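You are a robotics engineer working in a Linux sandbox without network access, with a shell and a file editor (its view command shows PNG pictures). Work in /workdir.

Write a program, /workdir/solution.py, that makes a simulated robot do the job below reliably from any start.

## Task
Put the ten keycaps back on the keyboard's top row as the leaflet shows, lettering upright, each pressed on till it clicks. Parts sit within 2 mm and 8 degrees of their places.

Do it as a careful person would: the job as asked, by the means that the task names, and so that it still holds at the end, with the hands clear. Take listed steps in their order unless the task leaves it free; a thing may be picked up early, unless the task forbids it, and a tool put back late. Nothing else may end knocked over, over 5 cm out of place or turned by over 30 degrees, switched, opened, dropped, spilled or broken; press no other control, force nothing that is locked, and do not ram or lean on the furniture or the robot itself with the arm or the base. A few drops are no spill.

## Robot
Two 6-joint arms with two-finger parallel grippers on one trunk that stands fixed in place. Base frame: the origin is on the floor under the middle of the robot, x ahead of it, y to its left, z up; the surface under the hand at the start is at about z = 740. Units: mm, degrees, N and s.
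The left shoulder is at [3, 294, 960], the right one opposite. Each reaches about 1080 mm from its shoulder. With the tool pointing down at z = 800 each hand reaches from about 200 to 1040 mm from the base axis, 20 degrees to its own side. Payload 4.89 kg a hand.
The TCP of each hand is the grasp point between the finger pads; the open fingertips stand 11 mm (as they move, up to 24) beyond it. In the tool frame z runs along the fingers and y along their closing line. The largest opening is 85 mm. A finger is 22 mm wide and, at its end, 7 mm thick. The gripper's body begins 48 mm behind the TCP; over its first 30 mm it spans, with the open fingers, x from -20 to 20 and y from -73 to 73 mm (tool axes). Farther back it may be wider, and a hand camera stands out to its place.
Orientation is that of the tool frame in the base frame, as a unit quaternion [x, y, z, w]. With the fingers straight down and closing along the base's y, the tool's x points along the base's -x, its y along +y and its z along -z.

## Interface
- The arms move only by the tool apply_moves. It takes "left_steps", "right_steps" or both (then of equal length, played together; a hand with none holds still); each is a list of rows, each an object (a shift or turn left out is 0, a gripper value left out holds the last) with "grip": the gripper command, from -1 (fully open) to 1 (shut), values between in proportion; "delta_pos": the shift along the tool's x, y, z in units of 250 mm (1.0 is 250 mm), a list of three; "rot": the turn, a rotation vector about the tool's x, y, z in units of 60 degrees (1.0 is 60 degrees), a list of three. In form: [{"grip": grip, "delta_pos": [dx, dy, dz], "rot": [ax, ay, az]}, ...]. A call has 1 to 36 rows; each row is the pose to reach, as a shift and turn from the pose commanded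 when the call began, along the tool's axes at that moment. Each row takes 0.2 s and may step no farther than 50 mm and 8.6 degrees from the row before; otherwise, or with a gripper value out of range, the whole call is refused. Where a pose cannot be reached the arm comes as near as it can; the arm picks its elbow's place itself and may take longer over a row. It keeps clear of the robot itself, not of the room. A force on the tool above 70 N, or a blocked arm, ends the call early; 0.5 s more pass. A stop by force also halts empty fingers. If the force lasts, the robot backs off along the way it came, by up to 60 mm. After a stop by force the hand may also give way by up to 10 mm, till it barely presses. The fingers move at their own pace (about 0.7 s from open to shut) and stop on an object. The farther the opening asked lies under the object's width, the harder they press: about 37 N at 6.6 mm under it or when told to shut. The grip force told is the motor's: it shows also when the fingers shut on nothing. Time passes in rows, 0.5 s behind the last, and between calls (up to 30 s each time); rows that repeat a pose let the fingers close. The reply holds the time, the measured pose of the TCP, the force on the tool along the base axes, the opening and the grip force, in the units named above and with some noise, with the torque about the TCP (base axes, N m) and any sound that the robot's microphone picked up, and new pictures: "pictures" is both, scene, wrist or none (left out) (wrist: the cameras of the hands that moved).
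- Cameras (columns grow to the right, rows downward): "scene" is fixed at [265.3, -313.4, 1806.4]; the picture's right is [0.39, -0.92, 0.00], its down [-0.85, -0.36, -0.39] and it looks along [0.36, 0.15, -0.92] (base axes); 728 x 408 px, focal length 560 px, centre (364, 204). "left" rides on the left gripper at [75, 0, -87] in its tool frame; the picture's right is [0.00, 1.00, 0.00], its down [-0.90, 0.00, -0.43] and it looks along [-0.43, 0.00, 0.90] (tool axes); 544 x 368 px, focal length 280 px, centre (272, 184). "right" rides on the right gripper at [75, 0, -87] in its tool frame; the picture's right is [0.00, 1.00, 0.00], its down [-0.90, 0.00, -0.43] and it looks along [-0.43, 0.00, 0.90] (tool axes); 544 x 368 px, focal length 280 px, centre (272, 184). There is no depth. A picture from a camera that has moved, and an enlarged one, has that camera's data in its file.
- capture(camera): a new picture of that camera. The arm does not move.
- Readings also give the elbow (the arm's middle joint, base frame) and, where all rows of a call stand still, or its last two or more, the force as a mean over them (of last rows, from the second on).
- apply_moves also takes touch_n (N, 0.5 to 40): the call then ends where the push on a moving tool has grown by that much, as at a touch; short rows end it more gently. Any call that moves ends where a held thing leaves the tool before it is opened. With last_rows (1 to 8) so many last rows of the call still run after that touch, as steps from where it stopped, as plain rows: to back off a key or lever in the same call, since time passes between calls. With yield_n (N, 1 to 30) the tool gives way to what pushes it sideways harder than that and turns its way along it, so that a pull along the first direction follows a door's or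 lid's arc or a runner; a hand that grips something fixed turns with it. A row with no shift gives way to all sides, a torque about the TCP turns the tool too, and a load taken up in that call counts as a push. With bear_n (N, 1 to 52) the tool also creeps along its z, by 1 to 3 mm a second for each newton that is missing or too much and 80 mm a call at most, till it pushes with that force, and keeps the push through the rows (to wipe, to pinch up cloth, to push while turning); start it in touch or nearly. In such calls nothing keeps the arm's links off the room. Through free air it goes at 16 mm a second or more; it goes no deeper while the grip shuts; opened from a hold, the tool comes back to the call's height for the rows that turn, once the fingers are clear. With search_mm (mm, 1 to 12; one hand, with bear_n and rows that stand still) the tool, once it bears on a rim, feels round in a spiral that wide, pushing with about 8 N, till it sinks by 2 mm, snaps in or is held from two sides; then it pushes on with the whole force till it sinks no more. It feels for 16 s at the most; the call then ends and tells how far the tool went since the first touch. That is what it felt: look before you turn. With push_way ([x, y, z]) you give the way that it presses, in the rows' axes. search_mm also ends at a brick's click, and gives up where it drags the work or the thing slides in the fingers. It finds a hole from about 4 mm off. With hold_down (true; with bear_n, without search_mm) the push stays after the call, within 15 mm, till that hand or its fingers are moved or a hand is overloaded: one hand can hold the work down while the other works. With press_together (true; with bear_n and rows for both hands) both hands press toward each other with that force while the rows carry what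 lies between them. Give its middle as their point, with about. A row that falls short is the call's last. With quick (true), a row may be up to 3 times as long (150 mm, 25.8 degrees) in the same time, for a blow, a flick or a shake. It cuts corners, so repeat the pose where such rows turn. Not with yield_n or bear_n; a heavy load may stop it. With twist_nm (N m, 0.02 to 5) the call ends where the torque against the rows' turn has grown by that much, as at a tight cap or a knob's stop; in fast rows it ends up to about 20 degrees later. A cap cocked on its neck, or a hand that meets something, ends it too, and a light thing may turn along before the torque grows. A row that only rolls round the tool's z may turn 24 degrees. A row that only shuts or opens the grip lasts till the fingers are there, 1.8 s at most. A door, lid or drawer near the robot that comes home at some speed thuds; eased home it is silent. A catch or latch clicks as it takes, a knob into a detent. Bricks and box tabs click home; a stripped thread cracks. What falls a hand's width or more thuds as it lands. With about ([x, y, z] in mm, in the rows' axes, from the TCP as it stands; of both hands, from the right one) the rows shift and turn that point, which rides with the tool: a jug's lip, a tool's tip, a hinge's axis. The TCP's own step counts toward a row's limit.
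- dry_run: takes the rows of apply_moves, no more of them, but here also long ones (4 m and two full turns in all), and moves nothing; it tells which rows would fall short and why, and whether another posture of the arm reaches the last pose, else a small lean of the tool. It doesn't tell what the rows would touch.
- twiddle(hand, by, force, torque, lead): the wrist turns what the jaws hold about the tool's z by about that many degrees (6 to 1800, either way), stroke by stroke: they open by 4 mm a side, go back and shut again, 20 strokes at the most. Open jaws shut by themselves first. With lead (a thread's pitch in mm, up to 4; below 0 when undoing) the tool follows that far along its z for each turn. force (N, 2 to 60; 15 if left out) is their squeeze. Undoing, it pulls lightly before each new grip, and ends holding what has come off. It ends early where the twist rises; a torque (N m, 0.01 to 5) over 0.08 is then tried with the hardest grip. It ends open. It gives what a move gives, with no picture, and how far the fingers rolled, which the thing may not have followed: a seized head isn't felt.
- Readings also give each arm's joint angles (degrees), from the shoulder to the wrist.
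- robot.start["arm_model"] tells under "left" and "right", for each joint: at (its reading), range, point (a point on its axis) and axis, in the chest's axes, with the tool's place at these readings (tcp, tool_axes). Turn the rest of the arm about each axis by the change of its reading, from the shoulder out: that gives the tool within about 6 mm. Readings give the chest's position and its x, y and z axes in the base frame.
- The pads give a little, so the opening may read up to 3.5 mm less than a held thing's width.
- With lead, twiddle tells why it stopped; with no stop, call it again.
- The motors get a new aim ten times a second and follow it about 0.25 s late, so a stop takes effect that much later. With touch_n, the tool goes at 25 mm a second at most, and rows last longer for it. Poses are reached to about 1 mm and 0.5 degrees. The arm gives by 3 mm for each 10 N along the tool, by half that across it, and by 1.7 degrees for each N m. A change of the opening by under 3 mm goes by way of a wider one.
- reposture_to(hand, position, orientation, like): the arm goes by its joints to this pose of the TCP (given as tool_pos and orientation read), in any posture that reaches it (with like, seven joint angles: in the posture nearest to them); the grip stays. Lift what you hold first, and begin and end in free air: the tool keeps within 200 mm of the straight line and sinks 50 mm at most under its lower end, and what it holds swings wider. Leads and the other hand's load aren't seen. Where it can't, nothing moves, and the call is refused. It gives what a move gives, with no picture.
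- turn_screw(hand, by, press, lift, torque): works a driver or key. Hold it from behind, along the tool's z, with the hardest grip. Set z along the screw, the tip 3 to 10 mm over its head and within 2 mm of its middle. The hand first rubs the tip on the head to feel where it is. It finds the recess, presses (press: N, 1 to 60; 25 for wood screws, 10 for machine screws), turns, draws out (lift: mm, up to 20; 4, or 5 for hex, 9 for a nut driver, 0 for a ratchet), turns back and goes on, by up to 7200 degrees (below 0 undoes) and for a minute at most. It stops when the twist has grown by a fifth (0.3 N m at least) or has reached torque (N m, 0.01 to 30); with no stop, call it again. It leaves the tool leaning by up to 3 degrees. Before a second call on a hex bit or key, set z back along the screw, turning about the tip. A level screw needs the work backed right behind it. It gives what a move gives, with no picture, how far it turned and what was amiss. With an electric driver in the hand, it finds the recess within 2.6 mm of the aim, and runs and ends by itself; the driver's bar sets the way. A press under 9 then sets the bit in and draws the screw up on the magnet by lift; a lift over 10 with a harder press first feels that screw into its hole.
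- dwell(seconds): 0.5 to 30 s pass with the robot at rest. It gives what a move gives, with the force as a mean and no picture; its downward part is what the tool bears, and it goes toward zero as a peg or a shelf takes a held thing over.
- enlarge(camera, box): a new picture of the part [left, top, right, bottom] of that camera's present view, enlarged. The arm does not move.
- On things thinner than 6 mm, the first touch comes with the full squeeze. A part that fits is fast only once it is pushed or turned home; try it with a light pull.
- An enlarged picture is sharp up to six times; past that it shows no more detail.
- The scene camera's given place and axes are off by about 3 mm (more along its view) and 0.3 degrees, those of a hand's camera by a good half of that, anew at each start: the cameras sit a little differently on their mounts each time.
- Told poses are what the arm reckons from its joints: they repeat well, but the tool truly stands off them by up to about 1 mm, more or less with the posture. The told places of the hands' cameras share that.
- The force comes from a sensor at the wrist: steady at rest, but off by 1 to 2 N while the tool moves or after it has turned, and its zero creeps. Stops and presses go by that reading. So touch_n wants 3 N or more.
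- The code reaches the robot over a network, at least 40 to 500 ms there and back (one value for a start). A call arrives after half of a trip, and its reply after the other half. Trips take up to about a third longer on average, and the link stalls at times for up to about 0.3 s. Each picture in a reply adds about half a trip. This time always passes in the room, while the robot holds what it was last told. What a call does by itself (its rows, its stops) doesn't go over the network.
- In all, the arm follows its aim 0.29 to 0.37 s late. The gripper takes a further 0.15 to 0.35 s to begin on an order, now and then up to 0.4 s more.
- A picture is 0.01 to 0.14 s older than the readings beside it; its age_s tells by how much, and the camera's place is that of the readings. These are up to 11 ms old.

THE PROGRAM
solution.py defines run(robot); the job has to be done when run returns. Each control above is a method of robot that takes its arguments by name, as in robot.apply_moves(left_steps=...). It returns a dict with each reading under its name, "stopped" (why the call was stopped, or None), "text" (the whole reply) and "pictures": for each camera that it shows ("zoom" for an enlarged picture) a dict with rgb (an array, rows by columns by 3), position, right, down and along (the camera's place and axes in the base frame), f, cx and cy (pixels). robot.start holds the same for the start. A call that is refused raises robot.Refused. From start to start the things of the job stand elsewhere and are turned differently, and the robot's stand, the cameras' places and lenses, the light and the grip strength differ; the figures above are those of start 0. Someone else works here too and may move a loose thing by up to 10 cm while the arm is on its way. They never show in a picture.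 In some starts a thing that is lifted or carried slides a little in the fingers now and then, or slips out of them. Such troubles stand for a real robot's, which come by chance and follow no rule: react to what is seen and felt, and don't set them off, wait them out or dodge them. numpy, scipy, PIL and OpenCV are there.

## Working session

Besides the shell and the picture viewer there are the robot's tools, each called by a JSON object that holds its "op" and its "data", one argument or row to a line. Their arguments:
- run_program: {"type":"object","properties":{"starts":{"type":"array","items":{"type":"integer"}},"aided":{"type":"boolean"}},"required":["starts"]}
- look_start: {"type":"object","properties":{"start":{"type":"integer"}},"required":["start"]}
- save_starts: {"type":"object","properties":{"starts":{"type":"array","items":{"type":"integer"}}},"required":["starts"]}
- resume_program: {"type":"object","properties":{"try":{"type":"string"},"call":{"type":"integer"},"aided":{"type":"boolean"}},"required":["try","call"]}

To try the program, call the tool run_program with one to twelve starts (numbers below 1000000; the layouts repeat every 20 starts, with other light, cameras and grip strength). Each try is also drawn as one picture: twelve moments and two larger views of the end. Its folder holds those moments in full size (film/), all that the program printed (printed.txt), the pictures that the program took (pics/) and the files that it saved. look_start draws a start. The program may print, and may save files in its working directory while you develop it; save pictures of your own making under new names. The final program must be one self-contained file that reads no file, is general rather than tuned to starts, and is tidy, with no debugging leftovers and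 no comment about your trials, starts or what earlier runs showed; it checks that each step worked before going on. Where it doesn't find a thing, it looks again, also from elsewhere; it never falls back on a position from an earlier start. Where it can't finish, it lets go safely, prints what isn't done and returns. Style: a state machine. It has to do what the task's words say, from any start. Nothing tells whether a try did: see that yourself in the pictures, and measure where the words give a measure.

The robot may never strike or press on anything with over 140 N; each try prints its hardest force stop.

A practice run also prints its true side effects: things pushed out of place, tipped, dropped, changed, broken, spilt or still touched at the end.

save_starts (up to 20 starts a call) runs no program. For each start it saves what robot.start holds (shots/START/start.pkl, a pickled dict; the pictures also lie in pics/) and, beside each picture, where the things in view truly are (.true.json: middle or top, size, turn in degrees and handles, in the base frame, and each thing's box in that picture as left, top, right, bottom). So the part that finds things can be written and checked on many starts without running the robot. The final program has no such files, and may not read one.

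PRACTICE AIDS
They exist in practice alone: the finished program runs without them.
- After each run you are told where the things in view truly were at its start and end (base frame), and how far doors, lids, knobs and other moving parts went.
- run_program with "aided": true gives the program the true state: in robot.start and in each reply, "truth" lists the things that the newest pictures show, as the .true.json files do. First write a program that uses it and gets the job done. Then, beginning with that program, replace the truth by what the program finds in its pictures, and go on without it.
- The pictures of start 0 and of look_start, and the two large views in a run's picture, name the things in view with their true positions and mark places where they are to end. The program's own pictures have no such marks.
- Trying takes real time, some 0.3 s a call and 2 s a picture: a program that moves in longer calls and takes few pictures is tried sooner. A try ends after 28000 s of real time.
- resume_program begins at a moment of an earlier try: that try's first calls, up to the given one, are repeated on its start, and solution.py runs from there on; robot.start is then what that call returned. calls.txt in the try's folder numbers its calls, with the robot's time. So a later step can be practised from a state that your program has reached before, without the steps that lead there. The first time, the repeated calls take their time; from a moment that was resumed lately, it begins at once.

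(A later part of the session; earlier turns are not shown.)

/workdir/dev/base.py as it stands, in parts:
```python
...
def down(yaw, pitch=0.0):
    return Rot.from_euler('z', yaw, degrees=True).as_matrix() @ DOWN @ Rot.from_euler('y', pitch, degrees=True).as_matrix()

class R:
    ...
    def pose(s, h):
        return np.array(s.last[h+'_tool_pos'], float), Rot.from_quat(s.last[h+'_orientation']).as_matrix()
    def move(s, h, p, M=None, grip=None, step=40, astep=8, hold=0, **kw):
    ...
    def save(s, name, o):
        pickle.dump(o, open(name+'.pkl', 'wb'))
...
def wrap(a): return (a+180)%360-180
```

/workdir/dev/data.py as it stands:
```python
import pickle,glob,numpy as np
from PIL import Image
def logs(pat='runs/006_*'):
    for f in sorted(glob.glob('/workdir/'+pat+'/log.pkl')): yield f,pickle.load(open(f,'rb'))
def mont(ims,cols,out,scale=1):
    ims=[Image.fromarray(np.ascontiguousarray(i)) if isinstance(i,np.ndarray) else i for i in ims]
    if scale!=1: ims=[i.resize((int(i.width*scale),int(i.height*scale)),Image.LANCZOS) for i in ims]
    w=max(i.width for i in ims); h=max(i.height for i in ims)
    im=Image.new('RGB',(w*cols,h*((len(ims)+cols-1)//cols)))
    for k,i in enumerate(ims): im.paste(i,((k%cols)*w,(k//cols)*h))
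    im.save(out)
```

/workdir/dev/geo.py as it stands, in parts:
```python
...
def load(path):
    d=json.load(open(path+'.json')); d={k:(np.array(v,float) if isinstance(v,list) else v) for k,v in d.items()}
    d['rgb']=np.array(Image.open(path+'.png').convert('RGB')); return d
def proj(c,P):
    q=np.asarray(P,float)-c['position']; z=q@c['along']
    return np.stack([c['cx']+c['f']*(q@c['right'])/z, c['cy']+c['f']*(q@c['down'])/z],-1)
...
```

{"op": "run_program", "data": {
  "starts": [0]
}}

```text
start 0: the program ran to its end; ended at 3 s after 10 calls; force stops 0; side effects: none; picture: runs/007_start0/film.png
truly, at the start (base frame, mm): function one keycap middle [559.0, -124.0, 745.0], turned -163.0 degrees; function two keycap middle [487.0, -397.0, 745.0], turned 40.0 degrees; function three keycap middle [797.0, -360.0, 745.0], turned 147.0 degrees; function four keycap middle [800.0, -11.0, 745.0], turned -79.0 degrees; function five keycap middle [785.0, -319.0, 745.0], turned -109.0 degrees; function six keycap middle [872.0, 211.0, 745.0], turned 179.0 degrees; function seven keycap middle [709.0, 95.0, 745.0], turned -162.0 degrees; function eight keycap middle [657.0, -546.0, 745.0], turned -176.0 degrees; function nine keycap middle [858.0, -462.0, 745.0], turned 29.0 degrees; function ten keycap middle [821.0, 123.0, 745.0], turned 125.0 degrees; grey keycap tray middle [665.0, -387.0, 744.0], turned -90.0 degrees; black keycap tray middle [635.0, 199.0, 744.0], turned -91.0 degrees; metal keyboard middle [680.0, -115.0, 755.0], turned -90.0 degrees; latte mug middle [990.0, -525.0, 807.0], turned -60.0 degrees; leaflet middle [931.0, -131.0, 873.0], turned -90.0 degrees
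truly, at the end (base frame, mm): function one keycap middle [559.0, -124.0, 745.0], turned -163.0 degrees; function two keycap middle [487.0, -397.0, 745.0], turned 40.0 degrees; function three keycap middle [797.0, -360.0, 745.0], turned 147.0 degrees; function four keycap middle [800.0, -11.0, 745.0], turned -79.0 degrees; function five keycap middle [785.0, -319.0, 745.0], turned -109.0 degrees; function six keycap middle [872.0, 211.0, 745.0], turned 179.0 degrees; function seven keycap middle [709.0, 95.0, 745.0], turned -162.0 degrees; function eight keycap middle [657.0, -546.0, 745.0], turned -176.0 degrees; function nine keycap middle [858.0, -462.0, 745.0], turned 29.0 degrees; function ten keycap middle [821.0, 123.0, 745.0], turned 125.0 degrees; grey keycap tray middle [665.0, -387.0, 744.0], turned -90.0 degrees; black keycap tray middle [635.0, 199.0, 744.0], turned -91.0 degrees; metal keyboard middle [680.0, -115.0, 755.0], turned -90.0 degrees; latte mug middle [990.0, -525.0, 807.0], turned -60.0 degrees; leaflet middle [931.0, -131.0, 873.0], turned -90.0 degrees
': 'row 2 (row 2: joint 3 at its end (1 is at the shoulder); short by 55.0 mm and 0.0 degrees; no clear posture reaches the last pose from here; it does with the tool turned by [-21.0, -21.0, 0.0] degrees about the base axes)', 'pictures': {}}
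0.1365034580230713 {'stopped': None, 'text': 'left hand would fall short: row 1 (row 1: joint 6 at its end (1 is at the shoulder); short by 26.0 mm and 17.0 degrees; another posture of the arm reaches the last pose)', 'left hand would fall short': 'row 1 (row 1: joint 6 at its end (1 is at the shoulder); short by 26.0 mm and 17.0 degrees; another posture of the arm reaches the last pose)', 'pictures': {}}
0.14218521118164062 {'stopped': None, 'text': 'left hand would fall short: row 1 (row 1: joint 3 at its end (1 is at the shoulder); short by 102.0 mm and 0.0 degrees; no clear posture reaches the last pose from here)', 'left hand would fall short': 'row 1 (row 1: joint 3 at its end (1 is at the shoulder); short by 102.0 mm and 0.0 degrees; no clear posture reaches the last pose from here)', 'pictures': {}}
0.1122746467590332 {'stopped': None, 'text': 'every row is in reach', 'every row is in reach': '', 'pictures': {}}
0.1327228546142578 {'stopped': None, 'text': "left hand would fall short: row 1 (row 1: the arm would meet the robot's body; short by 99.0 mm and 0.0 degrees; another posture of the arm reaches the last pose)", 'left hand would fall short': "row 1 (row 1: the arm would meet the robot's body; short by 99.0 mm and 0.0 degrees; another posture of the arm reaches the last pose)", 'pictures': {}}
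dict_keys(['stopped', 'text', 'time_s', 'left_tool_pos', 'left_orientation', 'left_wrist_force', 'left_moment', 'left_finger_gap', 'left_grasp_force', 'left_joint angles', 'left_elbow', 'right_tool_pos', 'right_orientation', 'right_wrist_force', 'right_moment', 'right_finger_gap', 'right_grasp_force', 'right_joint angles', 'right_elbow', "left joints allow a turn about the tool's z of", 'chest position', 'chest axes', 'pictures']) dict_keys(['left'])
dict_keys(['stopped', 'text', 'taken', 'pictures'])
dict_keys(['stopped', 'text', '6.05 times; it has an f, cx and cy of its own', 'pictures']) 6.05 times; it has an f, cx and cy of its own {'position': array([ 484. ,   45.6, 1096.1]), 'right': array([ 1.4e-03,  1.0e+00, -1.0e-04]), 'down': array([ 0.904 , -0.0012,  0.4277]), 'along': array([ 4.277e-01, -7.000e-04, -9.040e-01]), 'f': 1693.8, 'cx': 1039.2, 'cy': 507.2, 'age_s': 0.041}
-20 is not a number from 0 to 544
```

```bash
cd /workdir; d=$(ls -d runs/* | tail -1); cat $d/printed.txt; cat $d/calls.txt
```

```text
0.1344008445739746 {'stopped': None, 'text': 'every row is in reach', 'every row is in reach': '', 'pictures': {}}
0.15404224395751953 {'stopped': None, 'text': 'left hand would fall short: row 2 (row 2: joint 3 at its end (1 is at the shoulder); short by 55.0 mm and 0.0 degrees; no clear posture reaches the last pose from here; it does with the tool turned by [-21.0, -21.0, 0.0] degrees about the base axes)', 'left hand would fall short': 'row 2 (row 2: joint 3 at its end (1 is at the shoulder); short by 55.0 mm and 0.0 degrees; no clear posture reaches the last pose from here; it does with the tool turned by [-21.0, -21.0, 0.0] degrees about the base axes)', 'pictures': {}}
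0.1365034580230713 {'stopped': None, 'text': 'left hand would fall short: row 1 (row 1: joint 6 at its end (1 is at the shoulder); short by 26.0 mm and 17.0 degrees; another posture of the arm reaches the last pose)', 'left hand would fall short': 'row 1 (row 1: joint 6 at its end (1 is at the shoulder); short by 26.0 mm and 17.0 degrees; another posture of the arm reaches the last pose)', 'pictures': {}}
0.14218521118164062 {'stopped': None, 'text': 'left hand would fall short: row 1 (row 1: joint 3 at its end (1 is at the shoulder); short by 102.0 mm and 0.0 degrees; no clear posture reaches the last pose from here)', 'left hand would fall short': 'row 1 (row 1: joint 3 at its end (1 is at the shoulder); short by 102.0 mm and 0.0 degrees; no clear posture reaches the last pose from here)', 'pictures': {}}
0.1122746467590332 {'stopped': None, 'text': 'every row is in reach', 'every row is in reach': '', 'pictures': {}}
0.1327228546142578 {'stopped': None, 'text': "left hand would fall short: row 1 (row 1: the arm would meet the robot's body; short by 99.0 mm and 0.0 degrees; another posture of the arm reaches the last pose)", 'left hand would fall short': "row 1 (row 1: the arm would meet the robot's body; short by 99.0 mm and 0.0 degrees; another posture of the arm reaches the last pose)", 'pictures': {}}
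dict_keys(['stopped', 'text', 'time_s', 'left_tool_pos', 'left_orientation', 'left_wrist_force', 'left_moment', 'left_finger_gap', 'left_grasp_force', 'left_joint angles', 'left_elbow', 'right_tool_pos', 'right_orientation', 'right_wrist_force', 'right_moment', 'right_finger_gap', 'right_grasp_force', 'right_joint angles', 'right_elbow', "left joints allow a turn about the tool's z of", 'chest position', 'chest axes', 'pictures']) dict_keys(['left'])
dict_keys(['stopped', 'text', 'taken', 'pictures'])
dict_keys(['stopped', 'text', '6.05 times; it has an f, cx and cy of its own', 'pictures']) 6.05 times; it has an f, cx and cy of its own {'position': array([ 484. ,   45.6, 1096.1]), 'right': array([ 1.4e-03,  1.0e+00, -1.0e-04]), 'down': array([ 0.904 , -0.0012,  0.4277]), 'along': array([ 4.277e-01, -7.000e-04, -9.040e-01]), 'f': 1693.8, 'cx': 1039.2, 'cy': 507.2, 'age_s': 0.041}
-20 is not a number from 0 to 544
1 0.1 s dry_run
2 0.2 s dry_run
3 0.4 s dry_run
4 0.6 s dry_run
5 0.7 s dry_run
6 0.8 s dry_run
7 1.8 s apply_moves
8 2.1 s capture
9 2.3 s enlarge
```

```bash
cd /workdir; cat dev/base.py > solution.py; cat >> solution.py <<'EOF'
def run(robot):
    r=R(robot); log=[]
    c=robot.start['pictures']['scene']
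    a=np.degrees(np.arctan2(c['along'][1],c['along'][0]))
    for yaw,g in [(a,0.45),(a+90,0.45),(a+90,-1)]:
        r.move('left',[600,200,850],down(wrap(2*yaw)/2),grip=g,hold=4)
        p,M=r.pose('left'); q=p+[0,0,70]-c['position']; z=q@c['along']; u=c['cx']+c['f']*(q@c['right'])/z; v=c['cy']+c['f']*(q@c['down'])/z; w=c['f']*125/z
        o=robot.enlarge(camera='scene',box=[max(0,u-1.78*w),max(0,v-w),min(728,u+1.78*w),min(408,v+w)])
        log.append((p,M,r.last['left_finger_gap'],o['pictures']['zoom']))
    r.save('log',log)
EOF
```

```text
(no output)
```

{"op": "run_program", "data": {
  "starts": [5],
  "aided": true
}}

```text
start 5: the program ran to its end; ended at 10 s after 6 calls; force stops 0; side effects: none; picture: runs/008_start5/film.png
truly, at the start (base frame, mm): function one keycap middle [436.0, 167.0, 745.0], turned -70.0 degrees; function two keycap middle [495.0, -472.0, 745.0], turned -9.0 degrees; function three keycap middle [786.0, -105.0, 745.0], turned -107.0 degrees; function four keycap middle [743.0, -353.0, 745.0], turned 85.0 degrees; function five keycap middle [571.0, -507.0, 745.0], turned -169.0 degrees; function six keycap middle [661.0, 204.0, 749.0], turned -14.0 degrees; function seven keycap middle [624.0, 232.0, 749.0], turned -121.0 degrees; function eight keycap middle [385.0, -189.0, 745.0], turned -2.0 degrees; function nine keycap middle [633.0, -454.0, 745.0], turned 10.0 degrees; function ten keycap middle [728.0, 190.0, 749.0], turned 88.0 degrees; grey keycap tray middle [615.0, -337.0, 744.0], turned -90.0 degrees; metal keyboard middle [630.0, -65.0, 755.0], turned -90.0 degrees; black keycap tray middle [666.0, 241.0, 744.0], turned -73.0 degrees; latte mug middle [940.0, -475.0, 807.0],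 turned -60.0 degrees
truly, at the end (base frame, mm): function one keycap middle [436.0, 167.0, 745.0], turned -70.0 degrees; function two keycap middle [495.0, -472.0, 745.0], turned -9.0 degrees; function three keycap middle [786.0, -105.0, 745.0], turned -107.0 degrees; function four keycap middle [743.0, -353.0, 745.0], turned 85.0 degrees; function five keycap middle [571.0, -507.0, 745.0], turned -169.0 degrees; function six keycap middle [661.0, 204.0, 749.0], turned -14.0 degrees; function seven keycap middle [624.0, 232.0, 749.0], turned -121.0 degrees; function eight keycap middle [385.0, -189.0, 745.0], turned -2.0 degrees; function nine keycap middle [633.0, -454.0, 745.0], turned 10.0 degrees; function ten keycap middle [728.0, 190.0, 749.0], turned 88.0 degrees; black keycap tray middle [666.0, 241.0, 744.0], turned -73.0 degrees; grey keycap tray middle [615.0, -337.0, 744.0], turned -90.0 degrees; metal keyboard middle [630.0, -65.0, 755.0], turned -90.0 degrees; calculator middle [920.0, 355.0, 750.0], turned -78.0 degrees; latte mug middle [940.0, -475.0, 807.0], turned -60.0 degrees; leaflet middle [923.0, -105.0, 873.0], turned -91.0 degrees
```

```bash
cd /workdir; d=$(ls -d runs/* | tail -1); python3 -c "
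import sys; sys.path.insert(0,'dev')
from data import *; from geo import *
ims=[]
for k,(p,M,g,c) in enumerate(pickle.load(open('$d/log.pkl','rb'))):
    im=cv2.resize(c['rgb'],None,fx=1.5,fy=1.5); im=(255*(im/255)**.6).astype(np.uint8)
    d=M.T@(c['position']-p); ax=0 if abs(d[0])<abs(d[1]) else 1
    for z in range(-160,41,20):
        for a in range(-120,121,20):
            q=np.zeros(3); q[ax]=a; q[2]=z; uv=proj(c,p+M@q)*1.5
            cv2.circle(im,tuple(uv.astype(int).tolist()),2 if a and z else 3,(255,255,0) if a and z else (255,0,0),-1)
    print(g,ax,d); ims.append(im)
mont(ims,2,'v/a.png')
"
```

```text
22.8 1 [ 599.3669099  -189.1607576  -248.97101257]
22.8 0 [ 192.55154749  597.7227152  -250.42060078]
85.2 0 [ 192.45774763  597.68805165 -250.4207625 ]
```

View /workdir/v/a.png

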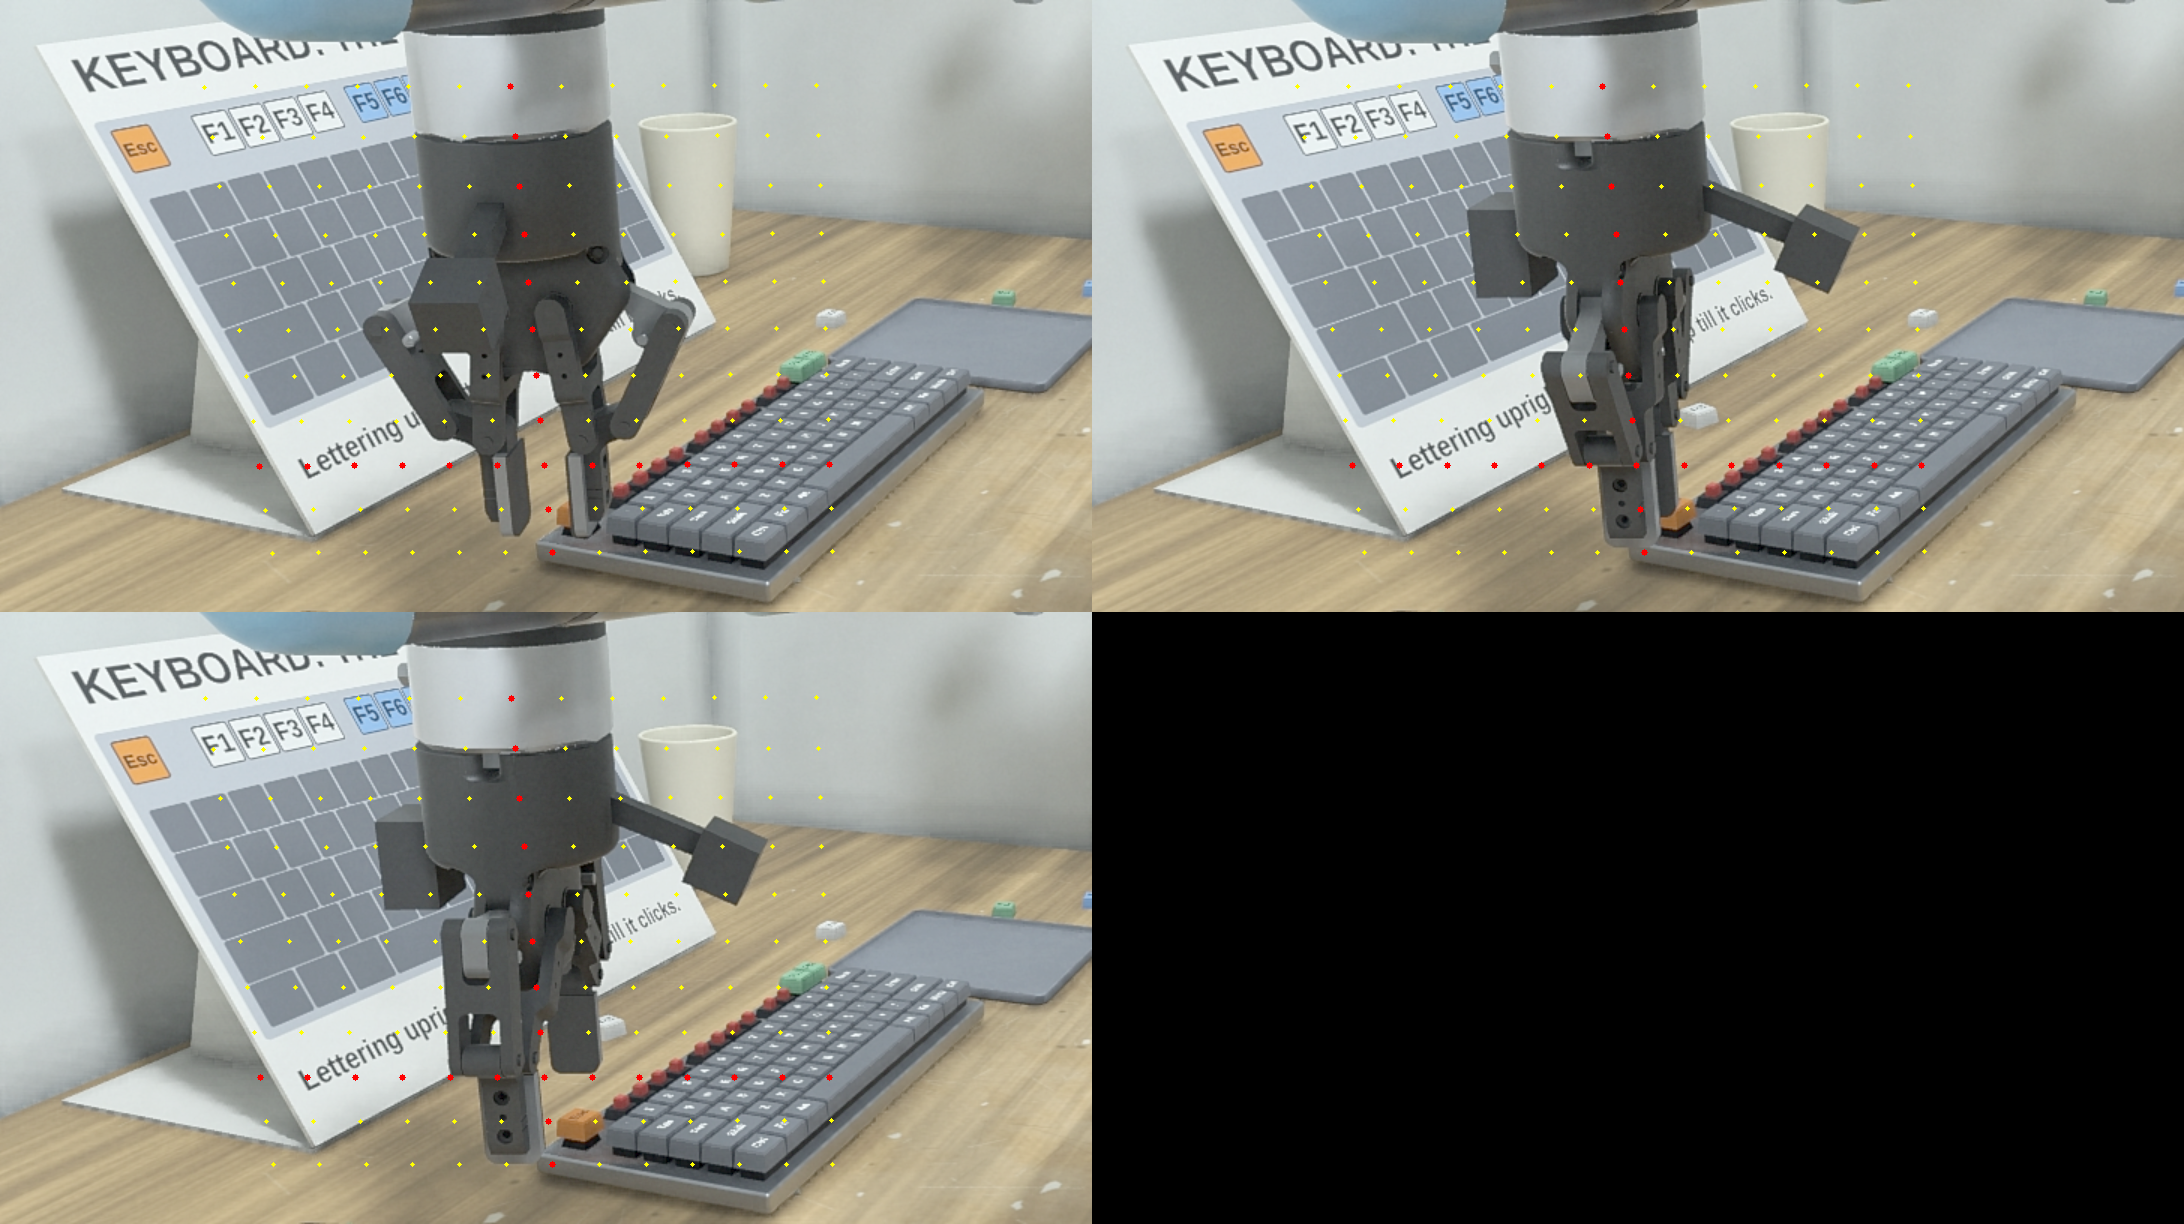

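```bash
cd /workdir && ls -la . dev runs v | head -150 && cat dev/base.py dev/geo.py dev/data.py dev/truth.py
```

```text
.:
total 36
drwxr-xr-x  8 agent agent 4096 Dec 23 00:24 .
drwxr-xr-x 22 root  root  4096 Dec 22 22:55 ..
drwxr-xr-x  2 agent agent 4096 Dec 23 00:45 dev
drwxr-xr-x  2 agent agent 4096 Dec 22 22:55 pics
drwxr-xr-x 14 agent agent 4096 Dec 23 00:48 runs
drwxr-xr-x 22 agent agent 4096 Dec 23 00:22 shots
-rw-r--r--  1 agent agent 2970 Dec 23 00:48 solution.py
drwxr-xr-x  3 agent agent 4096 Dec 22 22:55 start0
drwxr-xr-x  2 agent agent 4096 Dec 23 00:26 v

dev:
total 35600
drwxr-xr-x 2 agent agent     4096 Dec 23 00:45 .
drwxr-xr-x 8 agent agent     4096 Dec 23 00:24 ..
-rw-r--r-- 1 agent agent   775184 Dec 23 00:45 F.pkl
-rw-r--r-- 1 agent agent     2070 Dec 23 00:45 G.pkl
-rw-r--r-- 1 agent agent 27880886 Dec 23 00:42 S.pkl
-rw-r--r-- 1 agent agent  7744602 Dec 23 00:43 T.pkl
-rw-r--r-- 1 agent agent     2356 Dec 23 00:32 base.py
-rw-r--r-- 1 agent agent      615 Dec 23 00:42 data.py
-rw-r--r-- 1 agent agent     1001 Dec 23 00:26 geo.py
-rw-r--r-- 1 agent agent     1858 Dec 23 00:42 mk2.py
-rw-r--r-- 1 agent agent     1092 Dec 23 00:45 mk3.py
-rw-r--r-- 1 agent agent     1876 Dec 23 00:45 mk4.py
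-rw-r--r-- 1 agent agent     1153 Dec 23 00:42 mk_templates.py
-rw-r--r-- 1 agent agent      328 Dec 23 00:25 mont.py
-rw-r--r-- 1 agent agent      344 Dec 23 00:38 truth.py

runs:
total 56
drwxr-xr-x 14 agent agent 4096 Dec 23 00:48 .
drwxr-xr-x  8 agent agent 4096 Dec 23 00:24 ..
drwxr-xr-x  3 agent agent 4096 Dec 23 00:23 002_start7
drwxr-xr-x  4 agent agent 4096 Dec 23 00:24 003_start0
drwxr-xr-x  4 agent agent 4096 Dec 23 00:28 004_start0
drwxr-xr-x  4 agent agent 4096 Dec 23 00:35 005_start0
drwxr-xr-x  4 agent agent 4096 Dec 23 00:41 006_start1
drwxr-xr-x  4 agent agent 4096 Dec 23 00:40 006_start11
drwxr-xr-x  4 agent agent 4096 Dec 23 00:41 006_start14
drwxr-xr-x  4 agent agent 4096 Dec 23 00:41 006_start16
drwxr-xr-x  4 agent agent 4096 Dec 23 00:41 006_start4
drwxr-xr-x  4 agent agent 4096 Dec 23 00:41 006_start8
drwxr-xr-x  4 agent agent 4096 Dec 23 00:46 007_start0
drwxr-xr-x  4 agent agent 4096 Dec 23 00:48 008_start5

v:
total 22876
drwxr-xr-x 2 agent agent    4096 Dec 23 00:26 .
drwxr-xr-x 8 agent agent    4096 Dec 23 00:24 ..
-rw-r--r-- 1 agent agent 2213697 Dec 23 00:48 a.png
-rw-r--r-- 1 agent agent 1453412 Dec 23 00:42 b.png
-rw-r--r-- 1 agent agent 2341168 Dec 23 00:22 scenes0.png
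-rw-r--r-- 1 agent agent 2183529 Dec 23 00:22 scenes1.png
-rw-r--r-- 1 agent agent 2192427 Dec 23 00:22 scenes2.png
-rw-r--r-- 1 agent agent 2199969 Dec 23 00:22 scenes3.png
-rw-r--r-- 1 agent agent 5519489 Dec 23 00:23 wr0.png
-rw-r--r-- 1 agent agent 5294851 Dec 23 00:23 wr1.png
import numpy as np, pickle, time
from scipy.spatial.transform import Rotation as Rot

DOWN = np.diag([-1.0, 1.0, -1.0])
def down(yaw, pitch=0.0):
    return Rot.from_euler('z', yaw, degrees=True).as_matrix() @ DOWN @ Rot.from_euler('y', pitch, degrees=True).as_matrix()

class R:
    def __init__(s, robot):
        s.r = robot; s.last = robot.start; s.n = 0
        s.cmd = {h: s.pose(h) for h in ('left','right')}
    def pose(s, h):
        return np.array(s.last[h+'_tool_pos'], float), Rot.from_quat(s.last[h+'_orientation']).as_matrix()
    def move(s, h, p, M=None, grip=None, step=40, astep=8, hold=0, **kw):
        p0, M0 = s.cmd[h]
        if M is None: M = M0
        d = M0.T @ (np.array(p, float) - p0); rv = Rot.from_matrix(M0.T @ M).as_rotvec(degrees=True)
        n = int(max(1, np.ceil(np.linalg.norm(d)/step), np.ceil(np.linalg.norm(rv)/astep)))
        rows = []
        for i in range(1, n+1):
            row = {'delta_pos': list(d*i/n/250), 'rot': list(rv*i/n/60)}
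            if grip is not None: row['grip'] = grip
            rows.append(row)
        rows += [rows[-1]]*hold
        s.last = s.r.apply_moves(**{h+'_steps': rows}, **kw)
        s.cmd[h] = (np.array(p,float), M)
        if s.last['stopped']:
            q = s.pose(h)[0]; u = np.array(p,float)-p0; u/= np.linalg.norm(u)+1e-9
            s.cmd[h] = (p0+u*((q-p0)@u), M)
        return s.last
    def grip(s, h, g):
        s.last = s.r.apply_moves(**{h+'_steps': [{'grip': g}]})
        return s.last
    def show(s, h, tag=''):
        l = s.last; M=s.pose(h)[1]
        print(tag, 't', l['time_s'], 'cmd', s.cmd[h][0].round(1), l[h+'_tool_pos'], Rot.from_matrix(M@DOWN).as_euler('xyz',degrees=True).round(1), 'F', l[h+'_wrist_force'], 'gap', l[h+'_finger_gap'], l[h+'_grasp_force'], 'stop' if l['stopped'] else '', {k:v for k,v in l.items() if not k.startswith(('left','right','chest','text','pictures','truth','time_s','stopped'))} or '')
    def save(s, name, o):
        pickle.dump(o, open(name+'.pkl', 'wb'))
def zoomat(robot, r, h, P, half=30):
    p,M=r.pose(h)
    c=p+M@np.array([75,0,-87.]); q=M.T@(np.array(P)-c)
    z=q@np.array([-.4279,0,.9038]); u=272+280*q[1]/z; v=184+280*(q@np.array([-.9038,0,-.4279]))/z
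    w=280*half/z
    return robot.enlarge(camera=h, box=[int(u-w*1.48),int(v-w),int(u+w*1.48),int(v+w)])
def wrap(a): return (a+180)%360-180
import numpy as np, cv2, pickle, json
from PIL import Image
def load(path):
    d=json.load(open(path+'.json')); d={k:(np.array(v,float) if isinstance(v,list) else v) for k,v in d.items()}
    d['rgb']=np.array(Image.open(path+'.png').convert('RGB')); return d
def proj(c,P):
    q=np.asarray(P,float)-c['position']; z=q@c['along']
    return np.stack([c['cx']+c['f']*(q@c['right'])/z, c['cy']+c['f']*(q@c['down'])/z],-1)
def ray(c,uv):
    uv=np.asarray(uv,float)
    return c['along']+((uv[...,0]-c['cx'])/c['f'])[...,None]*c['right']+((uv[...,1]-c['cy'])/c['f'])[...,None]*c['down']
def onz(c,uv,z):
    r=ray(c,uv); return c['position']+r*((z-c['position'][2])/r[...,2])[...,None]
def rect(c,x0,y0,z,w,h,res,off=0.5):
    # image: up=+x, right=-y
    j,i=np.meshgrid(np.arange(int(w/res)),np.arange(int(h/res)))
    P=np.stack([x0+h/2-(i+.5)*res,y0+w/2-(j+.5)*res,np.full(i.shape,z)],-1)
    uv=(proj(c,P)-off).astype(np.float32)
    return cv2.remap(c['rgb'],uv[...,0],uv[...,1],cv2.INTER_CUBIC)
import pickle,glob,numpy as np
from PIL import Image
def logs(pat='runs/006_*'):
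    for f in sorted(glob.glob('/workdir/'+pat+'/log.pkl')): yield f,pickle.load(open(f,'rb'))
def mont(ims,cols,out,scale=1):
    ims=[Image.fromarray(np.ascontiguousarray(i)) if isinstance(i,np.ndarray) else i for i in ims]
    if scale!=1: ims=[i.resize((int(i.width*scale),int(i.height*scale)),Image.LANCZOS) for i in ims]
    w=max(i.width for i in ims); h=max(i.height for i in ims)
    im=Image.new('RGB',(w*cols,h*((len(ims)+cols-1)//cols)))
    for k,i in enumerate(ims): im.paste(i,((k%cols)*w,(k//cols)*h))
    im.save(out)
import json,numpy as np
N='one two three four five six seven eight nine ten'.split()
def truth(s):
    t={}
    for c in ['scene','left','right']:
        for x in json.load(open(f'/workdir/shots/{s%20}/pics/000_{c}.true.json'))['things']: t[x['name']]=x
    return t
def caps(t): return {i+1:t[f'function {n} keycap'] for i,n in enumerate(N)}
```

```bash
cd /workdir && cat solution.py && cat dev/mk_templates.py && cat dev/mk4.py && python3 -c "
import pickle
G=pickle.load(open('dev/G.pkl','rb'))
for k,v in G.items(): print(repr(k),':',repr(v))
"; nproc; free -g; python3 -c "import cv2,scipy,numpy,sys;print(cv2.__version__,scipy.__version__,numpy.__version__,sys.version)"
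```

```text
import numpy as np, pickle, time
from scipy.spatial.transform import Rotation as Rot

DOWN = np.diag([-1.0, 1.0, -1.0])
def down(yaw, pitch=0.0):
    return Rot.from_euler('z', yaw, degrees=True).as_matrix() @ DOWN @ Rot.from_euler('y', pitch, degrees=True).as_matrix()

class R:
    def __init__(s, robot):
        s.r = robot; s.last = robot.start; s.n = 0
        s.cmd = {h: s.pose(h) for h in ('left','right')}
    def pose(s, h):
        return np.array(s.last[h+'_tool_pos'], float), Rot.from_quat(s.last[h+'_orientation']).as_matrix()
    def move(s, h, p, M=None, grip=None, step=40, astep=8, hold=0, **kw):
        p0, M0 = s.cmd[h]
        if M is None: M = M0
        d = M0.T @ (np.array(p, float) - p0); rv = Rot.from_matrix(M0.T @ M).as_rotvec(degrees=True)
        n = int(max(1, np.ceil(np.linalg.norm(d)/step), np.ceil(np.linalg.norm(rv)/astep)))
        rows = []
        for i in range(1, n+1):
            row = {'delta_pos': list(d*i/n/250), 'rot': list(rv*i/n/60)}
            if grip is not None: row['grip'] = grip
            rows.append(row)
        rows += [rows[-1]]*hold
        s.last = s.r.apply_moves(**{h+'_steps': rows}, **kw)
        s.cmd[h] = (np.array(p,float), M)
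        if s.last['stopped']:
            q = s.pose(h)[0]; u = np.array(p,float)-p0; u/= np.linalg.norm(u)+1e-9
            s.cmd[h] = (p0+u*((q-p0)@u), M)
        return s.last
    def grip(s, h, g):
        s.last = s.r.apply_moves(**{h+'_steps': [{'grip': g}]})
        return s.last
    def show(s, h, tag=''):
        l = s.last; M=s.pose(h)[1]
        print(tag, 't', l['time_s'], 'cmd', s.cmd[h][0].round(1), l[h+'_tool_pos'], Rot.from_matrix(M@DOWN).as_euler('xyz',degrees=True).round(1), 'F', l[h+'_wrist_force'], 'gap', l[h+'_finger_gap'], l[h+'_grasp_force'], 'stop' if l['stopped'] else '', {k:v for k,v in l.items() if not k.startswith(('left','right','chest','text','pictures','truth','time_s','stopped'))} or '')
    def save(s, name, o):
        pickle.dump(o, open(name+'.pkl', 'wb'))
def zoomat(robot, r, h, P, half=30):
    p,M=r.pose(h)
    c=p+M@np.array([75,0,-87.]); q=M.T@(np.array(P)-c)
    z=q@np.array([-.4279,0,.9038]); u=272+280*q[1]/z; v=184+280*(q@np.array([-.9038,0,-.4279]))/z
    w=280*half/z
    return robot.enlarge(camera=h, box=[int(u-w*1.48),int(v-w),int(u+w*1.48),int(v+w)])
def wrap(a): return (a+180)%360-180
def run(robot):
    r=R(robot); log=[]
    c=robot.start['pictures']['scene']
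    a=np.degrees(np.arctan2(c['along'][1],c['along'][0]))
    for yaw,g in [(a,0.45),(a+90,0.45),(a+90,-1)]:
        r.move('left',[600,200,850],down(wrap(2*yaw)/2),grip=g,hold=4)
        p,M=r.pose('left'); q=p+[0,0,70]-c['position']; z=q@c['along']; u=c['cx']+c['f']*(q@c['right'])/z; v=c['cy']+c['f']*(q@c['down'])/z; w=c['f']*125/z
        o=robot.enlarge(camera='scene',box=[max(0,u-1.78*w),max(0,v-w),min(728,u+1.78*w),min(408,v+w)])
        log.append((p,M,r.last['left_finger_gap'],o['pictures']['zoom']))
    r.save('log',log)
import sys; sys.path.insert(0,'dev')
from data import *
from geo import *
from truth import N
RES=0.05; H=11
def rectcap(c,x,y,z,yaw):
    g=(np.arange(int(2*H/RES))+.5)*RES-H
    a,b=np.meshgrid(g,-g); t=np.radians(yaw)
    P=np.stack([x+a*np.cos(t)-b*np.sin(t),y+a*np.sin(t)+b*np.cos(t),np.full(a.shape,z)],-1)
    uv=(proj(c,P)-.5).astype(np.float32)
    return cv2.remap(c['rgb'],uv[...,0],uv[...,1],cv2.INTER_CUBIC)
def ink(rgb):
    g=rgb.max(-1).astype(np.float32); g=cv2.GaussianBlur(g,(0,0),1)
    cl=cv2.morphologyEx(g,cv2.MORPH_CLOSE,cv2.getStructuringElement(cv2.MORPH_ELLIPSE,(51,51)))
    return 1-g/cl
if __name__=='__main__':
    S={i:[] for i in range(10)}
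    for f,l in logs():
        for e in l:
            if e['kind']=='near' and e['extra']:
                t=e['extra'][0]; i=N.index(t['name'].split()[1])
                r=rectcap(e['pic'],*t['centre'][:2],t['centre'][2]+5,t['yaw'])
                if ink(r)[120:320,120:320].mean()>0.08: S[i].append(r)
    print({i:len(v) for i,v in S.items()})
    pickle.dump(S,open('dev/S.pkl','wb'))
    mont([ (v+[v[0]*0]*5)[k] for k in range(5) for v in S.values()],10,'v/a.png',0.45)
import sys; sys.path.insert(0,'dev')
from mk_templates import *
T=pickle.load(open('dev/T.pkl','rb')); F,U=pickle.load(open('dev/F.pkl','rb'))
def wp(im,w): return cv2.warpAffine(im,w,(520,440),flags=cv2.INTER_CUBIC|cv2.WARP_INVERSE_MAP)
def parts(t):
    n,l,st,ce=cv2.connectedComponentsWithStats((t>.5).astype(np.uint8))
    return [t*(cv2.dilate((l==i).astype(np.uint8),np.ones((7,7)))>0) for i in 1+np.argsort(ce[1:,0])]
def trace(t,ox,oy):
    b=(cv2.resize(t,None,fx=8,fy=8,interpolation=cv2.INTER_CUBIC)>.5).astype(np.uint8)
    cs,_=cv2.findContours(b,cv2.RETR_LIST,cv2.CHAIN_APPROX_NONE); rings=[]
    for c in sorted(cs,key=len,reverse=True):
        P=(c[:,0]+.5)/8; a=cv2.approxPolyDP(c,13,True)[:,0]
        idx=[int(np.argmin(((c[:,0]-q)**2).sum(1))) for q in a]
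        idx=sorted(idx); V=P[idx].copy()
        # least-squares refit of the vertices to the contour
        from scipy.optimize import least_squares
        seg=np.zeros(len(P),int)-1
        for k,i in enumerate(idx): seg[i:]=k
        seg[seg<0]=len(idx)-1
        def res(v):
            v=v.reshape(-1,2); A=v[seg]; B=np.roll(v,-1,0)[seg]; d=B-A; d=d/np.linalg.norm(d,axis=1)[:,None]
            return np.r_[((P-A)[:,0]*d[:,1]-(P-A)[:,1]*d[:,0])[::4], .7*(v-V).ravel()]
        v=least_squares(res,V.ravel()).x.reshape(-1,2)
        rings.append(' '.join('%d,%d'%(round(x-ox),round(oy-y)) for x,y in v))
    return '/'.join(rings)
ys,xs=np.nonzero(F>.5); ox,oy=xs.min(),ys.max()+1
G={'F':trace(F,ox,oy)}
ten=parts(wp(T[9],U[9])); one=parts(wp(T[0],U[0]))
cx=lambda t:(t*np.arange(t.shape[1])).sum()/t.sum()
print(cx(ten[1]),cx(one[1]),cx(ten[2]))
adv=101   # where the first digit's cell begins
for i in range(9): G[str(i+1)]=trace(parts(wp(T[i],U[i]))[1],ox+adv,oy)
G['0']=trace(ten[2],ox+2*adv,oy)
for k,v in G.items(): print(repr(k),':',repr(v),',')
pickle.dump(G,open('dev/G.pkl','wb'))
'F' : '0,126 0,0 25,0 25,43 27,47 90,47 90,62 88,66 25,66 25,102 26,106 30,107 92,107 92,126'
'1' : '44,126 15,108 12,104 13,88 39,104 43,103 43,20 40,17 12,17 11,0 96,0 96,17 70,17 67,20 67,126'
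'2' : '46,128 27,123 13,111 8,92 31,91 39,106 53,110 66,104 69,88 60,73 30,47 15,31 7,17 7,0 94,0 95,16 93,19 41,19 36,21 43,32 76,58 88,73 94,91 90,109 81,120 66,126'
'3' : '48,128 33,125 20,119 12,109 6,96 9,94 29,92 35,104 45,109 56,108 64,104 68,94 66,83 57,75 37,73 37,59 38,56 56,55 67,49 71,39 69,26 60,18 47,17 35,22 28,35 7,34 4,31 9,17 19,7 34,0 55,-2 77,4 87,12 93,21 95,36 92,49 84,58 68,65 86,76 91,86 92,98 88,110 79,120 66,126'
'4' : '56,126 4,46 2,30 6,27 59,27 61,24 61,0 82,0 84,2 84,26 100,27 101,42 98,44 87,44 84,47 84,125/61,100 61,46 57,44 24,44 24,48 57,98'
'5' : '19,126 14,124 10,56 31,55 45,64 57,64 68,57 72,45 69,26 57,18 39,19 28,32 8,30 7,27 12,15 25,3 47,-2 66,0 83,8 92,21 96,36 96,48 93,61 85,72 74,79 62,83 48,82 36,76 33,79 36,109 87,109 89,114 88,126'
'6' : '50,128 30,122 16,108 8,85 6,55 10,30 19,12 35,1 55,-2 73,2 86,11 94,27 95,45 92,58 87,68 73,79 53,81 42,77 33,70 29,71 34,96 45,108 60,108 70,96 91,99 86,112 77,121 68,126/62,62 67,55 71,46 69,28 63,20 55,17 42,20 36,27 32,37 33,54 40,61 48,64'
'7' : '8,126 8,111 9,107 67,107 70,106 36,48 28,22 26,0 51,1 54,24 61,50 93,109 93,126'
'8' : '46,128 25,123 12,109 9,95 10,84 16,75 29,66 11,53 7,42 6,29 11,16 21,6 34,0 55,-1 68,1 81,5 89,13 95,23 96,38 94,48 87,58 73,65 90,79 93,97 90,110 81,120 68,126/58,57 64,53 70,47 71,30 67,22 61,16 43,16 32,25 31,44 36,53 44,57/59,110 67,102 68,84 60,75 44,74 35,82 34,100 38,107 44,110'
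'9' : '34,126 20,119 11,108 6,90 9,67 14,57 23,49 34,44 46,44 59,47 68,55 71,54 67,30 56,18 40,18 29,31 9,27 13,15 21,6 31,1 43,-1 62,0 78,9 89,26 94,49 94,82 88,106 74,122 54,128/54,109 63,103 67,94 69,84 68,74 64,67 51,60 44,62 35,67 30,83 34,101 42,108'
'0' : '48,129 27,123 15,108 9,87 8,54 12,29 21,11 36,1 55,-1 73,4 85,16 93,38 95,72 91,100 82,117 69,126/53,110 62,107 69,96 71,55 68,34 64,24 59,19 51,18 41,21 35,30 32,45 32,75 36,101 42,108'
2
               total        used        free      shared  buff/cache   available
Mem:               3           0           3           0           0           3
Swap:              0           0           0
4.12.0 1.16.1 2.3.5 3.13.15 (main, Aug  5 2026, 12:25:43) [GCC 15.3.0]
```

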